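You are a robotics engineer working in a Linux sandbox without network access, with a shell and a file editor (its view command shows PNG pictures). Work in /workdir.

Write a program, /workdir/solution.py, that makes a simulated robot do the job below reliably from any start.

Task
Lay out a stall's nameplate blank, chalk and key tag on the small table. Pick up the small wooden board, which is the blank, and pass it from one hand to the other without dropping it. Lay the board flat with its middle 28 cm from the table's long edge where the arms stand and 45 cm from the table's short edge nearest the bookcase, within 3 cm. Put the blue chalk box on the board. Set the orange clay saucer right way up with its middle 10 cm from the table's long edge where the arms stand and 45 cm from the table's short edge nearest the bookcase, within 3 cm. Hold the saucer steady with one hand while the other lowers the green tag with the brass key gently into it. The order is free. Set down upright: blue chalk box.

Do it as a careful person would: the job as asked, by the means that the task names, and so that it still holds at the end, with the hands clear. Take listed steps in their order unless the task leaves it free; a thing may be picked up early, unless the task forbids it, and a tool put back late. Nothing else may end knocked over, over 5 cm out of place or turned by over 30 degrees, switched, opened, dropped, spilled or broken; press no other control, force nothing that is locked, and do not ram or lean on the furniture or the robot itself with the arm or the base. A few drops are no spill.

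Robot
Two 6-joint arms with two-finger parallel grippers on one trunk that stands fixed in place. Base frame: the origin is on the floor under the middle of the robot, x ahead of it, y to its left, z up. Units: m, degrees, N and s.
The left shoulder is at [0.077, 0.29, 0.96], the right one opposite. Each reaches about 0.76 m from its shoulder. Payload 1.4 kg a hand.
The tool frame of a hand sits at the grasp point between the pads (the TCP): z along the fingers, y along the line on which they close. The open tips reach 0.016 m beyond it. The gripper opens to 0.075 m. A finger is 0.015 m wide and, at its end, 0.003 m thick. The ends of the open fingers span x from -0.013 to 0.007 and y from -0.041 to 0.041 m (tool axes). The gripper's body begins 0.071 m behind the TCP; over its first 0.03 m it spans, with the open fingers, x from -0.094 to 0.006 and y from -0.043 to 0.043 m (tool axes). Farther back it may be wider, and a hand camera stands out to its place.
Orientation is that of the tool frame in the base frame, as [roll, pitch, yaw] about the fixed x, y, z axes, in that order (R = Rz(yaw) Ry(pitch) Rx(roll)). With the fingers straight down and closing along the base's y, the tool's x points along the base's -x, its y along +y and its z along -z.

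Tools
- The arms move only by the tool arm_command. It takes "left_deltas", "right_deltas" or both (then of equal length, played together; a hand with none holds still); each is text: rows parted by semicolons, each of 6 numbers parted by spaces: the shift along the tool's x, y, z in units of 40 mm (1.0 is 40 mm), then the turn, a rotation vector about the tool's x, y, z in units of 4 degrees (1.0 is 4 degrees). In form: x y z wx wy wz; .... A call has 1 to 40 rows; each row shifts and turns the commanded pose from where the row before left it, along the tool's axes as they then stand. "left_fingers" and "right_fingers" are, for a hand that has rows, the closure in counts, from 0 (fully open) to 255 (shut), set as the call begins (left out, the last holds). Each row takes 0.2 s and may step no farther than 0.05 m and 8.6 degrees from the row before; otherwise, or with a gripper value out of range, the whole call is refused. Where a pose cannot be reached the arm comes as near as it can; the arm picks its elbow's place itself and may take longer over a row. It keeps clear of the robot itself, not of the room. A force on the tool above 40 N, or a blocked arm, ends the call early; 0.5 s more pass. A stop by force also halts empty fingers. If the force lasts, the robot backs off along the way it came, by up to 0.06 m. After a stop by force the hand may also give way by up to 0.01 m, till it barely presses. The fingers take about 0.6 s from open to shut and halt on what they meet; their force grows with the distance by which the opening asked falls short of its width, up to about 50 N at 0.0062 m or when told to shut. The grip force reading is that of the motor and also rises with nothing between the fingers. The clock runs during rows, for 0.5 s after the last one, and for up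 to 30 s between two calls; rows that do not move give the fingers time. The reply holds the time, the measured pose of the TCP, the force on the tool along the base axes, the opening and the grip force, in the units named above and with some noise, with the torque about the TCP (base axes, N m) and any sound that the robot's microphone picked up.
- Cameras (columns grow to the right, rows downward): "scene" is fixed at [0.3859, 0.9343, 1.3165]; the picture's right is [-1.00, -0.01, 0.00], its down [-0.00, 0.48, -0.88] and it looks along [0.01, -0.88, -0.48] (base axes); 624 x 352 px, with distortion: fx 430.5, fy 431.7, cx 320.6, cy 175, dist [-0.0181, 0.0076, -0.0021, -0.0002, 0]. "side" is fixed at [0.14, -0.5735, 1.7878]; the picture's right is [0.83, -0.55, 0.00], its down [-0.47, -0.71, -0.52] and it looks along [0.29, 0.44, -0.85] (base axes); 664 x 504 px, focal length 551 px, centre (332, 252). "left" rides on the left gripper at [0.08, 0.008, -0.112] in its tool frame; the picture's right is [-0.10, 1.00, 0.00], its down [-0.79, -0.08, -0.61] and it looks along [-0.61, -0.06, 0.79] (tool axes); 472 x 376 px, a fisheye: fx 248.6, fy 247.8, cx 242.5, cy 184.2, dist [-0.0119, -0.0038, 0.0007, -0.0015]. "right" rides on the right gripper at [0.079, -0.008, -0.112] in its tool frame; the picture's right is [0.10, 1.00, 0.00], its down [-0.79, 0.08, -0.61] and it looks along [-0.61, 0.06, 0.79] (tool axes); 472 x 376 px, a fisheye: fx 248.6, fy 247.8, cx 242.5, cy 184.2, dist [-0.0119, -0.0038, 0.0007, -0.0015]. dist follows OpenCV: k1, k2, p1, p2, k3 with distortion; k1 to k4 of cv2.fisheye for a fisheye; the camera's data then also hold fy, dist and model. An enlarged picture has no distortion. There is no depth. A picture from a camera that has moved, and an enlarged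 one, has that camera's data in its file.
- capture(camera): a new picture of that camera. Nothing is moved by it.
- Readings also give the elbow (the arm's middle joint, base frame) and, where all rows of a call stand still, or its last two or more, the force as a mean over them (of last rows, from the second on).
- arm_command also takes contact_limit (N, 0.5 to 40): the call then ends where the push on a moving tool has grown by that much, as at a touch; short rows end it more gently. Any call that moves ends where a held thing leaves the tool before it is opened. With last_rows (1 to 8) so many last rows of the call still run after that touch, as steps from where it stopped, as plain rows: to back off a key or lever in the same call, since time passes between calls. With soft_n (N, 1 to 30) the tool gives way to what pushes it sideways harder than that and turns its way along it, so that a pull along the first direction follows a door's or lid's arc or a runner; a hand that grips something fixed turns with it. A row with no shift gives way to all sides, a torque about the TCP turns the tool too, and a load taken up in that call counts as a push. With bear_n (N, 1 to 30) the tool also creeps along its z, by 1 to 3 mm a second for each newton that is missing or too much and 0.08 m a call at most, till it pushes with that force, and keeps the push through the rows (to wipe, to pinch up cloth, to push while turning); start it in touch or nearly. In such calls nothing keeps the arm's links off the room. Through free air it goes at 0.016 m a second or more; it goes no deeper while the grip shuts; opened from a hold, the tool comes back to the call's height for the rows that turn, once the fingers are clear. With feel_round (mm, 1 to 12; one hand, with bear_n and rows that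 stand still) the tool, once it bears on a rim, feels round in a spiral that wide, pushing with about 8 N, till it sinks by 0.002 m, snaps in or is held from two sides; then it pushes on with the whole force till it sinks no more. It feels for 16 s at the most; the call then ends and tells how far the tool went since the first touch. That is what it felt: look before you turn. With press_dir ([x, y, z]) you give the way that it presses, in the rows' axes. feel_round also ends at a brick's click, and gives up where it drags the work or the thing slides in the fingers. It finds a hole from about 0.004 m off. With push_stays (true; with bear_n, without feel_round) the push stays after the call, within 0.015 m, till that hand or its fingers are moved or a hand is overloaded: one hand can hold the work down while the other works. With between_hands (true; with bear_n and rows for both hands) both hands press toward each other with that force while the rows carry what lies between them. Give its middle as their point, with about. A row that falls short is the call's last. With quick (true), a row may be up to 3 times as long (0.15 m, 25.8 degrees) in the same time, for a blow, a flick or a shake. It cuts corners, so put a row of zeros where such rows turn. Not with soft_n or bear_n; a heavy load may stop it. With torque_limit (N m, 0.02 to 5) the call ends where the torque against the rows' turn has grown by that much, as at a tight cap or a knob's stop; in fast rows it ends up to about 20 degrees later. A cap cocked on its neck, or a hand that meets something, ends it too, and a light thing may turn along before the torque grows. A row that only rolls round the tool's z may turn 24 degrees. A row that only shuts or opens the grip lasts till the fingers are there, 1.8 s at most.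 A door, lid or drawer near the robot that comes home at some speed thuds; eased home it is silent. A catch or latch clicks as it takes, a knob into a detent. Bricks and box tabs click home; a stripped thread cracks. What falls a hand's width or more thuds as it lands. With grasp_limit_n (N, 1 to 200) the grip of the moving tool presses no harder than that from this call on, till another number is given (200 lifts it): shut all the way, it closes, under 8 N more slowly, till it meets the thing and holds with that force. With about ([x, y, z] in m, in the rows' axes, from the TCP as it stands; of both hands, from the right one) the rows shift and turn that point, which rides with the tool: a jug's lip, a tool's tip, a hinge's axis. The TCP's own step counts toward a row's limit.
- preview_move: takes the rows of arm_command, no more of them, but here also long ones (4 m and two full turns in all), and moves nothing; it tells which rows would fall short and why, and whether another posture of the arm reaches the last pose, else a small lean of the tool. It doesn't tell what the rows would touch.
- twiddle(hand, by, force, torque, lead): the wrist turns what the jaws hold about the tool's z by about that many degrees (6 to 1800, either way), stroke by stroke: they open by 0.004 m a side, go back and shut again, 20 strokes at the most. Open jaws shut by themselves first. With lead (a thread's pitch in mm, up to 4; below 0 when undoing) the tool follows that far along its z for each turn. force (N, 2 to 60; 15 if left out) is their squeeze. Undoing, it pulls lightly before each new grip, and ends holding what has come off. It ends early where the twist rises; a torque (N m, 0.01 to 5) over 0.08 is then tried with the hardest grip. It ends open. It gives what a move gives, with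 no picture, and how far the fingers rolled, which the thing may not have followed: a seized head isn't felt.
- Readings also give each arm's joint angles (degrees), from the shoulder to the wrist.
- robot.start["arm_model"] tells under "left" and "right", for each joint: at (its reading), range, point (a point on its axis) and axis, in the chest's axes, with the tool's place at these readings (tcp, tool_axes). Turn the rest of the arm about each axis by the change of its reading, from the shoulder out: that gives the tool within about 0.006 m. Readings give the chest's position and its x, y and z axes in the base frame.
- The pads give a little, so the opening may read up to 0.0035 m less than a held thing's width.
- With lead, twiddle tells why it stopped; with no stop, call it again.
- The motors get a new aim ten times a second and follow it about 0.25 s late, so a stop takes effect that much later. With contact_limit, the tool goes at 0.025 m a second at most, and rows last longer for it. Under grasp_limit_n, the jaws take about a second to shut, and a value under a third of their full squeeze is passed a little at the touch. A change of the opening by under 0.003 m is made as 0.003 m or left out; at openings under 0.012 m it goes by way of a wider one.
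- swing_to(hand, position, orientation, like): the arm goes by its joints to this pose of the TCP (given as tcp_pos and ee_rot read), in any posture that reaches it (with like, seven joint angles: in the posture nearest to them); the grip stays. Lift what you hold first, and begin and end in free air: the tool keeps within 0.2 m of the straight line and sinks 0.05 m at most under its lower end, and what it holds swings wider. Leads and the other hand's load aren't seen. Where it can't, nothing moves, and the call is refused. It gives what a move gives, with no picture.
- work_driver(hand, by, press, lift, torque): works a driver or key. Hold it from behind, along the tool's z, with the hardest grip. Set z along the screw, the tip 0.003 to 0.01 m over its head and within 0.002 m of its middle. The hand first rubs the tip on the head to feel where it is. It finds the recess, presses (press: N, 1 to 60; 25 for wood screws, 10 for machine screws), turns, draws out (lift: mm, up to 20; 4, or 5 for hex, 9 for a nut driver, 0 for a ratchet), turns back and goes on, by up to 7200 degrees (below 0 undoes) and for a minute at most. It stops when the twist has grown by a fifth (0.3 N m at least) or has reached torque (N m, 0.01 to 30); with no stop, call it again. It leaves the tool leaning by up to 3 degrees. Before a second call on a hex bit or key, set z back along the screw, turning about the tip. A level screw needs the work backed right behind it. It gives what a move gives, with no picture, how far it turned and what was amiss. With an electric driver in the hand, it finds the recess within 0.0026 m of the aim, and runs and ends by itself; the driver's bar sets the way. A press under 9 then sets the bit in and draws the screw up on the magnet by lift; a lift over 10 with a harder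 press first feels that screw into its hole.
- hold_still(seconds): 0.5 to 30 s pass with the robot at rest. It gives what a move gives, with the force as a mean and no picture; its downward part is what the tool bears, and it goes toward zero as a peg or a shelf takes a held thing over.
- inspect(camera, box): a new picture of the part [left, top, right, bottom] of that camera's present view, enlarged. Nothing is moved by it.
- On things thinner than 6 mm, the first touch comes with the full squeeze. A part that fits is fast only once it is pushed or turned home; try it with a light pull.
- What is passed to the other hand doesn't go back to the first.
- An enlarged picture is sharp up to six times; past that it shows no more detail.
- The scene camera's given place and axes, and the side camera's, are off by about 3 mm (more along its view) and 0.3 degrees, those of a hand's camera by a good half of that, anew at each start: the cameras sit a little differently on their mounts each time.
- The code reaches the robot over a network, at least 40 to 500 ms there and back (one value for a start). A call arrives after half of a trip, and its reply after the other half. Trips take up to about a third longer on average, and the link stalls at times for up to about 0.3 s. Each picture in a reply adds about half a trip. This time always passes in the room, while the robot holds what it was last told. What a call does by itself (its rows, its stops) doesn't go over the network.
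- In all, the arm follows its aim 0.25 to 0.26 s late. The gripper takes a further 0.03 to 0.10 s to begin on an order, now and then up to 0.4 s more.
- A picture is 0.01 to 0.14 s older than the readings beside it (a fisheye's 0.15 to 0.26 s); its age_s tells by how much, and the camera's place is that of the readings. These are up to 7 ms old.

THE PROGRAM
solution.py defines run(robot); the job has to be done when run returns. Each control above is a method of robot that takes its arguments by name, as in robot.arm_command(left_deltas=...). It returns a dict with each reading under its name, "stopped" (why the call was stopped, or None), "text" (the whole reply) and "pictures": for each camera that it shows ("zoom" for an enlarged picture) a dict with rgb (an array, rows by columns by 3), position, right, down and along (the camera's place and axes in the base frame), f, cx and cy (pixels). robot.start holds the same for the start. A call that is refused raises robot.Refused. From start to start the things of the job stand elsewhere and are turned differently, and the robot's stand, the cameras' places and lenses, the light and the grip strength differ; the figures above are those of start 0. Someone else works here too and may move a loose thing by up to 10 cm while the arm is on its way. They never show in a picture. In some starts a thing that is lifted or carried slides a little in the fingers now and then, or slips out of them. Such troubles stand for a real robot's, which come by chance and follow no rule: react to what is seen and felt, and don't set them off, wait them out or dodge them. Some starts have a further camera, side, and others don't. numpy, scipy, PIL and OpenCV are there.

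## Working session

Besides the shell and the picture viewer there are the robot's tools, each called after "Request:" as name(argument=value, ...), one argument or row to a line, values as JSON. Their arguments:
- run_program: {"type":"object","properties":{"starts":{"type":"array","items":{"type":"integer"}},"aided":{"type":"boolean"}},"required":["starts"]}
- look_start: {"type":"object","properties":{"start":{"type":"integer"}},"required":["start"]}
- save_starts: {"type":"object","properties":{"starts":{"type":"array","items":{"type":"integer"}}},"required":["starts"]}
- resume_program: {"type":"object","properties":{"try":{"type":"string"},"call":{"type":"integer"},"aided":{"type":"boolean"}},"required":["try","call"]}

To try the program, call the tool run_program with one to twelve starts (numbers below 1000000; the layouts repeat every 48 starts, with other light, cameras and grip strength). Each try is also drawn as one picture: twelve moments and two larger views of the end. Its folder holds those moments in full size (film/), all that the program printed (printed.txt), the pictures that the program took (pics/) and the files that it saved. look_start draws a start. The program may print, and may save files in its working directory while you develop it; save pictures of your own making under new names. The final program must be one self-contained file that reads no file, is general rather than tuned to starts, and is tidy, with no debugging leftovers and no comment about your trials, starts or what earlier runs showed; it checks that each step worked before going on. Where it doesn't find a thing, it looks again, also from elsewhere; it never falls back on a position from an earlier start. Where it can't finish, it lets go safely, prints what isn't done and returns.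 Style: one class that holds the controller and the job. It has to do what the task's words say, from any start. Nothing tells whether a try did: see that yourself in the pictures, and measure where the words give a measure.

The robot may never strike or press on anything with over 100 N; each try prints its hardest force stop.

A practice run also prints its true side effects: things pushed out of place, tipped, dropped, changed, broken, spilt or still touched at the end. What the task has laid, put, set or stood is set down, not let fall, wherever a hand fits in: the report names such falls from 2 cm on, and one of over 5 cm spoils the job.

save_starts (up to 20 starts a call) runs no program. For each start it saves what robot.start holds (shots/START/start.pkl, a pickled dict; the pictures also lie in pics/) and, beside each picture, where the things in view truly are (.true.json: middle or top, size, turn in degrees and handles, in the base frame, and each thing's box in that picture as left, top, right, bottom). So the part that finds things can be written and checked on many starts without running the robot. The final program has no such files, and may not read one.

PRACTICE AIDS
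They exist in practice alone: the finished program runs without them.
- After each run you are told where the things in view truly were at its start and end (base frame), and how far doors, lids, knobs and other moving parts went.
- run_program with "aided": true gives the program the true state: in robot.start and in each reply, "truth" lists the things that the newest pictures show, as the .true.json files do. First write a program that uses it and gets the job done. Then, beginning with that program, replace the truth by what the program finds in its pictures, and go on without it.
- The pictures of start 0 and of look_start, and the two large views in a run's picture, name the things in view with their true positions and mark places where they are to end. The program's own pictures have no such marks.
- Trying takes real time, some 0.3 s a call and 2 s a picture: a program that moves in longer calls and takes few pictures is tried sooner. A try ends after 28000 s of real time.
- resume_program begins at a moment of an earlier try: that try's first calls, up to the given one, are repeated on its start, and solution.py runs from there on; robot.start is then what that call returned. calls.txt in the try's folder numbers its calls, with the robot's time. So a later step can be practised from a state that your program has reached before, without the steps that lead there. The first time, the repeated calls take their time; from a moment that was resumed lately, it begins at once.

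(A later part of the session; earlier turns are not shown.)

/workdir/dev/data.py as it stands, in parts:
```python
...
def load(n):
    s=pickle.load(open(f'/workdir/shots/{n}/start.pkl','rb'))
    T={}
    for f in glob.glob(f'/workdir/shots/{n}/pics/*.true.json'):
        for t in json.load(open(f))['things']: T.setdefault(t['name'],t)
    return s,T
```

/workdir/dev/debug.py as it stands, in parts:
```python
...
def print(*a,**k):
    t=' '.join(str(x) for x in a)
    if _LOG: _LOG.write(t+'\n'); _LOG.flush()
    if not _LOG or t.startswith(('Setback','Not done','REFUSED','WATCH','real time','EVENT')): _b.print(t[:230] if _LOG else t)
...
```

```bash
cd /workdir/dev; cat debug.py mock.py ed.py vistest.py vshow.py lib.py ovs.py
```

```text
# ===== development only =====
import time as _time, pickle as _pickle, signal as _signal, os as _os, threading as _th
np.set_printoptions(precision=1,suppress=True,linewidth=220)
_U=np.r_[[1000]*3,[1/DEG]*3]
_N={'side table top':'table','small wooden board':'board','blue chalk box':'chalk','clay saucer':'saucer','green key fob':'tag','mug':'mug'}
import builtins as _b
_LOG=None; _STATES=[]
def print(*a,**k):
    t=' '.join(str(x) for x in a)
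    if _LOG: _LOG.write(t+'\n'); _LOG.flush()
    if not _LOG or t.startswith(('Setback','Not done','REFUSED','WATCH','real time','EVENT')): _b.print(t[:230] if _LOG else t)
class _Stop(BaseException): pass
class _Tap:
    def __init__(s,r): s.r=r; s.start=r.start; s.Refused=r.Refused; s.n=0; s.log=[]; s.t=0; s.truth={}; s.t0=_time.time(); s.note(r.start)
    def note(s,o):
        for t in o.get('truth') or []:
            if t['name'] in _N: s.truth[_N[t['name']]]=t
    def __getattr__(s,k):
        def f(**a):
            s.n+=1
            try: o=getattr(s.r,k)(**a)
            except s.Refused as e: print('REFUSED',k,e); raise
            s.t=o.get('time',s.t); s.note(o); s.log.append((k,a,o))
            x={q:v for q,v in o.items() if q not in('text','time','pictures','truth','stops so far') and not q.startswith(('stopped in','left_','right_','chest','left joints','right joints')) and v is not None and str(v) not in ('','[]','False')}
            if x: print('EVENT #%d'%s.n,x)
            return o
        return f
def _p(T): return '%s yaw %.0f tilt %.0f'%((T[:3,3]*1000).round().astype(int),heading(T)/DEG,np.arccos(np.clip(T[2,2],-1,1))/DEG)
def _wrap(name,after):
    f=getattr(StallRobot,name)
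    def g(s,*a,**k):
        if _time.time()-s.robot.t0>_LIMIT: raise _Stop()
        t=_time.time()
        if name in('look','survey') and _LOG: _STATES.append((name,s.robot.n,[x for x in a if isinstance(x,str)],_pickle.dumps({q:v for q,v in s.__dict__.items() if q not in('robot','latest','reading')}),{q:v for q,v in s.reading.items() if q!='pictures'}))
        if after is None: print('[#%d %.0fs]'%(s.robot.n,s.robot.t),name,*[x for x in a if isinstance(x,str)],flush=True)
        o=f(s,*a,**k)
        if after: after(s,o,_time.time()-t,*a,**k)
        return o
    setattr(StallRobot,name,g)
def _tr(s,k):
    t=s.robot.truth.get(k)
    return ' TRUE %s yaw %s tilt %s'%(t.get('centre',t.get('top')),t.get('yaw'),t.get('tilt')) if t else ''
def _near(k,T):
    W=grips(k)[0]; return W[np.argmin(norm((T@W)[:,:3,3])/.05+norm((T@W-np.eye(4))[:,:3,:3].reshape(-1,9)))]
def _look(s,o,dt,hand,target=None,*a,**k):
    print('   #%d look'%s.robot.n,hand,target,o,'err',between(s.read_tool(hand),s.tool(hand))*_U,'w %.1f'%(s.width(hand)*1000),(_p(s.pose(target))+_tr(s,target)) if target in s.things else '',('inhand '+str(between(np.eye(4),s.held[hand][1]@_near(target,s.held[hand][1]))*_U)) if s.holder(target)==hand else '')
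    if hasattr(s,'latest') and 'rgb' in s.latest: _save(s,s.latest)
def _save(s,v):
    im=(255*(v['rgb']/255.)**.7).astype(np.uint8)
    for k in s.things:
        L=inverse(v['pose'])@s.pose(k)
        for a in (pixels(v,apply(L,outline(k,inverse(L)[:3,3],400 if k=='table' else 90)[0]))+.5).astype(int):
            if 0<=a[0]<im.shape[1] and 0<=a[1]<im.shape[0]: im[a[1],a[0]]=(0,255,255)
    cv2.putText(im,'#%d %s'%(s.robot.n,v['camera']),(5,im.shape[0]-8),0,.6,(255,255,0),2)
    if _LOG: cv2.imwrite('ov_%03d_%s.jpg'%(s.robot.n,v['camera']),im[...,::-1],[1,92])
def _survey(s,o,dt,*a,**k):
    print('   #%d survey %.0fs'%(s.robot.n,dt),'; '.join(k+' '+_p(s.pose(k))+_er(s,k) for k in s.things),'handle',len(s.handle_ways))
    for v in o or []: _save(s,v)
def _er(s,k):
    t=s.robot.truth.get(k)
    return ' e%.0f'%(1000*norm(s.pose(k)[:3,3]-t.get('centre',t.get('top')))) if t else ''
def _plan(s,o,dt,*a,**k): print('   plan %.2f %s skip %s (%.1fs)'%(o[0],o[1] if len(o)>1 else '',a,dt))
def _settle(s,o,dt,hand,pose,*a,**k):
    e=between(pose,s.tool(hand))*_U
    if norm(e[:3])>3: print('   #%d settle left over'%s.robot.n,e,s.reading.get(hand+'_force'))
def _jaws(s,o,dt,hand,opening,*a,**k):
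    if opening==0: print('   #%d shut'%s.robot.n,hand,s.width(hand),s.reading.get(hand+'_finger_force'),s.reading.get(hand+'_force'),(s.joints(hand)/DEG).round())
_LIMIT=1500
for _n in('pass_board','lay_board','place_chalk','place_saucer','place_tag','close_on','set_down','let_go','parking','recover','push_board','right_chalk','look_around','board_to_edge'):
    if hasattr(StallRobot,_n): _wrap(_n,None)
for _n in('plan_pass','plan_chalk','plan_saucer','plan_tag'): _wrap(_n,_plan)
_wrap('look',_look); _wrap('survey',_survey); _wrap('settle',_settle); _wrap('jaws',_jaws); _wrap('send',lambda *a,**k:0); _wrap('clearance',lambda *a,**k:0)
def run(robot):
    global _LOG; _LOG=open('log.txt','w')
    dog=_th.Timer(_LIMIT+120,lambda:_os._exit(3)); dog.daemon=True; dog.start()
    tap=_Tap(robot)
    if _NOSIDE: tap.start=dict(tap.start,pictures={c:p for c,p in tap.start['pictures'].items() if c!='side'})
    try: _main(tap)
    except _Stop: print('WATCHDOG')
    finally:
        dog.cancel(); print('real time %.0f cpu %.0f'%(_time.time()-tap.t0,_time.process_time())); _pickle.dump((tap.start,tap.log),open('log.pkl','wb')); _pickle.dump(_STATES,open('states.pkl','wb'))
def _main(tap):
    s=StallRobot(tap); s.work()
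    for v in s.close_ups((s.things['table']@shift(-.13))[:3,3],.12): cv2.imwrite('end_%s.jpg'%v['camera'],(255*(v['rgb'][...,::-1]/255.)**.7).astype(np.uint8))
_NOSIDE=False
"""kinematic dry run: perfect arms, vision replaced by the believed state"""
import sys,time,signal,io,contextlib,os; sys.path[:0]=['/workdir','/workdir/dev']
from handerr import load,poses
import solution as S; from solution import *
os.chdir('/tmp')
class M:
    class Refused(Exception): pass
    def __init__(s,n):
        s.start,T=load(n); s.P=poses(T); s.r={k:v for k,v in s.start.items() if k not in('pictures','arm_model')}
        s.T={h:frame(Rotation.from_euler('xyz',s.r[h+'_ee_rot'],degrees=True).as_matrix(),s.r[h+'_tcp_pos']) for h in HANDS}
    def hold_still(s,**a): return s.r
    def arm_command(s,**a):
        s.r=dict(s.r)
        for h in HANDS:
            if h+'_deltas' not in a: continue
            for row in a[h+'_deltas'].split(';'):
                v=np.array(row.split(),float); assert norm(v[:3])<=1.25 and norm(v[3:])<=2.15,v
                s.T[h]=s.T[h]@nudged(np.eye(4),np.r_[v[:3]*.04,v[3:]*4*DEG]); s.r['time']+=.2
            s.r[h+'_tcp_pos']=s.T[h][:3,3]; s.r[h+'_ee_rot']=Rotation.from_matrix(s.T[h][:3,:3]).as_euler('xyz',degrees=True); s.r['time']+=.7
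            if h+'_fingers' in a:
                w=OPEN*(1-a[h+'_fingers']/255)
                if w==0:
                    b=s.bot; k=min(('board','chalk','saucer','tag'),key=lambda k:solid_distance((s.T[h]@shift(z=.012))[:3,3],b.shapes(k,b.pose(k))[0])); w=dict(board=.01,chalk=.025,saucer=.004,tag=.04)[k]
                s.r[h+'_width']=w
        return s.r
def ft(s,p):
    m=s.robot.r; m.bot=s; s.things=dict(m.P); s.things['mug']=shift(z=-.053)@m.P['board']; s.handle_ways=heading(m.P['table'])-np.pi/2+np.arange(-3,4)*15*DEG
    if len(sys.argv)>3: exec(sys.argv[3])
    return True
def lk(s,*a,**k): s.latest={}; return True
StallRobot.find_table=ft; StallRobot.look=lk; StallRobot.survey=StallRobot.develop=StallRobot.look_around=StallRobot.carve_handle=lambda *a,**k:None; StallRobot.key_side=lambda *a:1
def boom(*a): raise TimeoutError
signal.signal(signal.SIGALRM,boom)
for n in eval(sys.argv[1]):
    t=time.time(); signal.alarm(200); o=io.StringIO(); tap=S._Tap(M(n))
    try:
        with contextlib.redirect_stdout(o): StallRobot(tap).work()
    except Exception: import traceback; o.write('Crash '+traceback.format_exc()[-700:].replace('\n','|'))
    L=o.getvalue().split('\n')
    if sys.argv[2]=='v': print(o.getvalue())
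    print(n,'calls',tap.n,'%.0fs cpu %.0f'%(tap.t,time.time()-t),' '.join(l.split()[1]+l.split()[2][0] if l.startswith('   plan') else 'PARK-'+l.split()[-1] for l in L if l.startswith('   plan') or 'parking' in l)[:150],sorted({l for l in L if l.startswith(('Setback','Not done','Crash'))}) or '',flush=True)
import re
def sub(f,old,new):
    p='/workdir/src/'+f+'.py'; s=open(p).read(); assert s.count(old)==1,(f,s.count(old),old); open(p,'w').write(s.replace(old,new))
def func(f,name,new):
    """replace a whole def"""
    p='/workdir/src/'+f+'.py'; L=open(p).read().split('\n')
    i=[k for k,l in enumerate(L) if re.match(r'(    )?def %s\('%name,l)]; assert len(i)==1,(name,i); i=i[0]
    ind=len(L[i])-len(L[i].lstrip()); j=i+1
    while j<len(L) and (not L[j].strip() or len(L[j])-len(L[j].lstrip())>ind): j+=1
    while not L[j-1].strip(): j-=1
    L[i:j+(not new.strip())]=new.strip('\n').split('\n') if new.strip() else []; open(p,'w').write('\n'.join(L))
from lib import *
StallRobot.close_ups=lambda s,p,r: [s.develop(c,s.robot.start['pictures'][c]) for c in s.fixed]
noside=int(sys.argv[2]); E={}
for n in eval(sys.argv[1]):
    S,T=load(n); P=poses(T)
    if noside: del S['pictures']['side']
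    class R: start=S
    t=time.time(); b=StallRobot(R); ok=b.find_table(S['pictures']); V=b.survey(S['pictures'])
    P['mug']=shift(z=-.053)@P['board']; out=''; bad=not ok
    for k in P:
        if k not in b.things: out+=f' {k} MISSING'; bad=1; continue
        e=between(P[k],b.things[k] if k=='table' else P['table']@inverse(b.things['table'])@b.things[k])*U; a=(e[5]+90)%180-90 if k not in('saucer','mug') else 0
        sc=b.match(k,b.things[k],V)[1] if k!='table' else 0; E.setdefault(k,[]).append((norm(e[:3]),abs(a),sc*100))
        out+=f' {k[:3]} {norm(e[:3]):.0f}/{a:.0f}/{sc:.2f}'; bad|=norm(e[:3])>14 or (abs(a)>8 and k!='tag')
    if bad: print(n,out,len(b.handle_ways),round(time.time()-t,1),flush=True)
for k in E: print(k,np.percentile(E[k],[0,10,50,90,100],axis=0).T.round(1).tolist())
from lib import *
StallRobot.close_ups=lambda s,p,r: [s.develop(c,s.robot.start['pictures'][c]) for c in s.fixed]
ims=[]
for n,noside,k in eval(sys.argv[1]):
    S,T=load(n); P=poses(T)
    if noside: del S['pictures']['side']
    class R: start=S
    b=StallRobot(R); b.find_table(S['pictures']); V=b.survey(S['pictures']); print(n,b.match(k,P[k],V)[1],[(v['camera'],round(b.match(k,P[k],[v])[1],2),b.wood[v['camera']].round(2).tolist()) for v in V])
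    row=[]
    for v in V:
        m=(pixels(v,apply(inverse(v['pose']),P[k][None,:3,3]))[0]*1.5).astype(int)
        for maps in(0,1):
            im=show(v,b.things if not maps else {},maps,1.5); m=np.clip(m,[110,130],np.array(im.shape[1::-1])-[110,130]); row.append(im[m[1]-130:m[1]+130,m[0]-110:m[0]+110])
    ims+=row+[row[0]*0]*(8-len(row))
save('/workdir/dev/m.png',montage(ims,8))
import sys,time; sys.path.insert(0,'/workdir/dev')
from handerr import *
exec(''.join(open('/workdir/src/'+f+'.py').read() for f in('a_geom','b_optics','c_grips','d_sense')))
def show(v,things,maps=False,s=1):
    if maps:
        im=sum(np.nan_to_num(v['maps'][k])[...,None]*np.array(c) for k,c in dict(table=(110,110,60),board=(145,100,0),saucer=(255,0,0),tag=(0,255,0),chalk=(60,60,110),blue=(0,0,145)).items()).clip(0,255).astype(np.uint8)
    else: im=(255*(v['rgb']/255.)**.65).astype(np.uint8)
    im=cv2.resize(im,None,fx=s,fy=s)
    for k,P in things.items():
        L=inverse(v['pose'])@P
        for a in ((pixels(v,apply(L,outline(k,inverse(L)[:3,3],400 if k=='table' else 70)[0]))+.5)*s).astype(int):
            if 0<=a[0]<im.shape[1] and 0<=a[1]<im.shape[0]: im[a[1],a[0]]=(0,255,255)
    return im
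import sys,glob,re; sys.path.insert(0,'/workdir/dev')
from mont import *
d=glob.glob('/workdir/runs/'+sys.argv[1])[0]; lo,hi=int(sys.argv[2]),int(sys.argv[3])
fs=[f for f in sorted(glob.glob(d+'/ov_*.jpg')) if lo<=int(re.search(r'ov_(\d+)',f).group(1))<=hi]
if len(sys.argv)>4: fs=[f for f in fs if re.search(sys.argv[4],f.split('/')[-1])]
ims=[cv2.imread(f)[...,::-1] for f in fs[:12]]
ims=[cv2.resize(i,(472,int(i.shape[0]*472/i.shape[1]))) if i.shape[1]!=472 else i for i in ims]
save('/workdir/dev/m.png',montage(ims,min(len(ims),3 if len(ims)<10 else 4),None if len(ims)<10 else 1600)); print(len(fs))
```

```bash
cd /workdir; ls runs | tr '\n' ' '; grep -h EVENT runs/009_*/log.txt runs/008_*/log.txt | cut -c1-260 | head -20; python3 - <<'E'
import pickle
st,log=pickle.load(open('/workdir/runs/009_start6/log.pkl','rb'))
for i,(k,a,o) in enumerate(log):
    if any('reach' in q for q in o): print(i+1,k,{q:v for q,v in o.items() if q not in('pictures','truth','text') and not q.startswith(('left_','right_','chest'))}); break
E
```

```text
004_start9 005_start0 006_start7 007_start14 007_start27 007_start3 008_start0 008_start14 008_start7 009_start1 009_start10 009_start11 009_start12 009_start13 009_start15 009_start2 009_start3 009_start5 009_start6 009_start8 009_start9 EVENT #120 {'left hand out of reach, approached as far as the arm can': 'row 6 (row 6: the arm would meet the other arm; short by 0.005 m and 0.0 degrees)'}
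120 arm_command {'stopped': None, 'time': 236.1, 'left hand out of reach, approached as far as the arm can': 'row 6 (row 6: the arm would meet the other arm; short by 0.005 m and 0.0 degrees)', "left joints allow a turn about the tool's z of": [30.0, 0.0]}grep: runs/008_*/log.txt: No such file or directory
```

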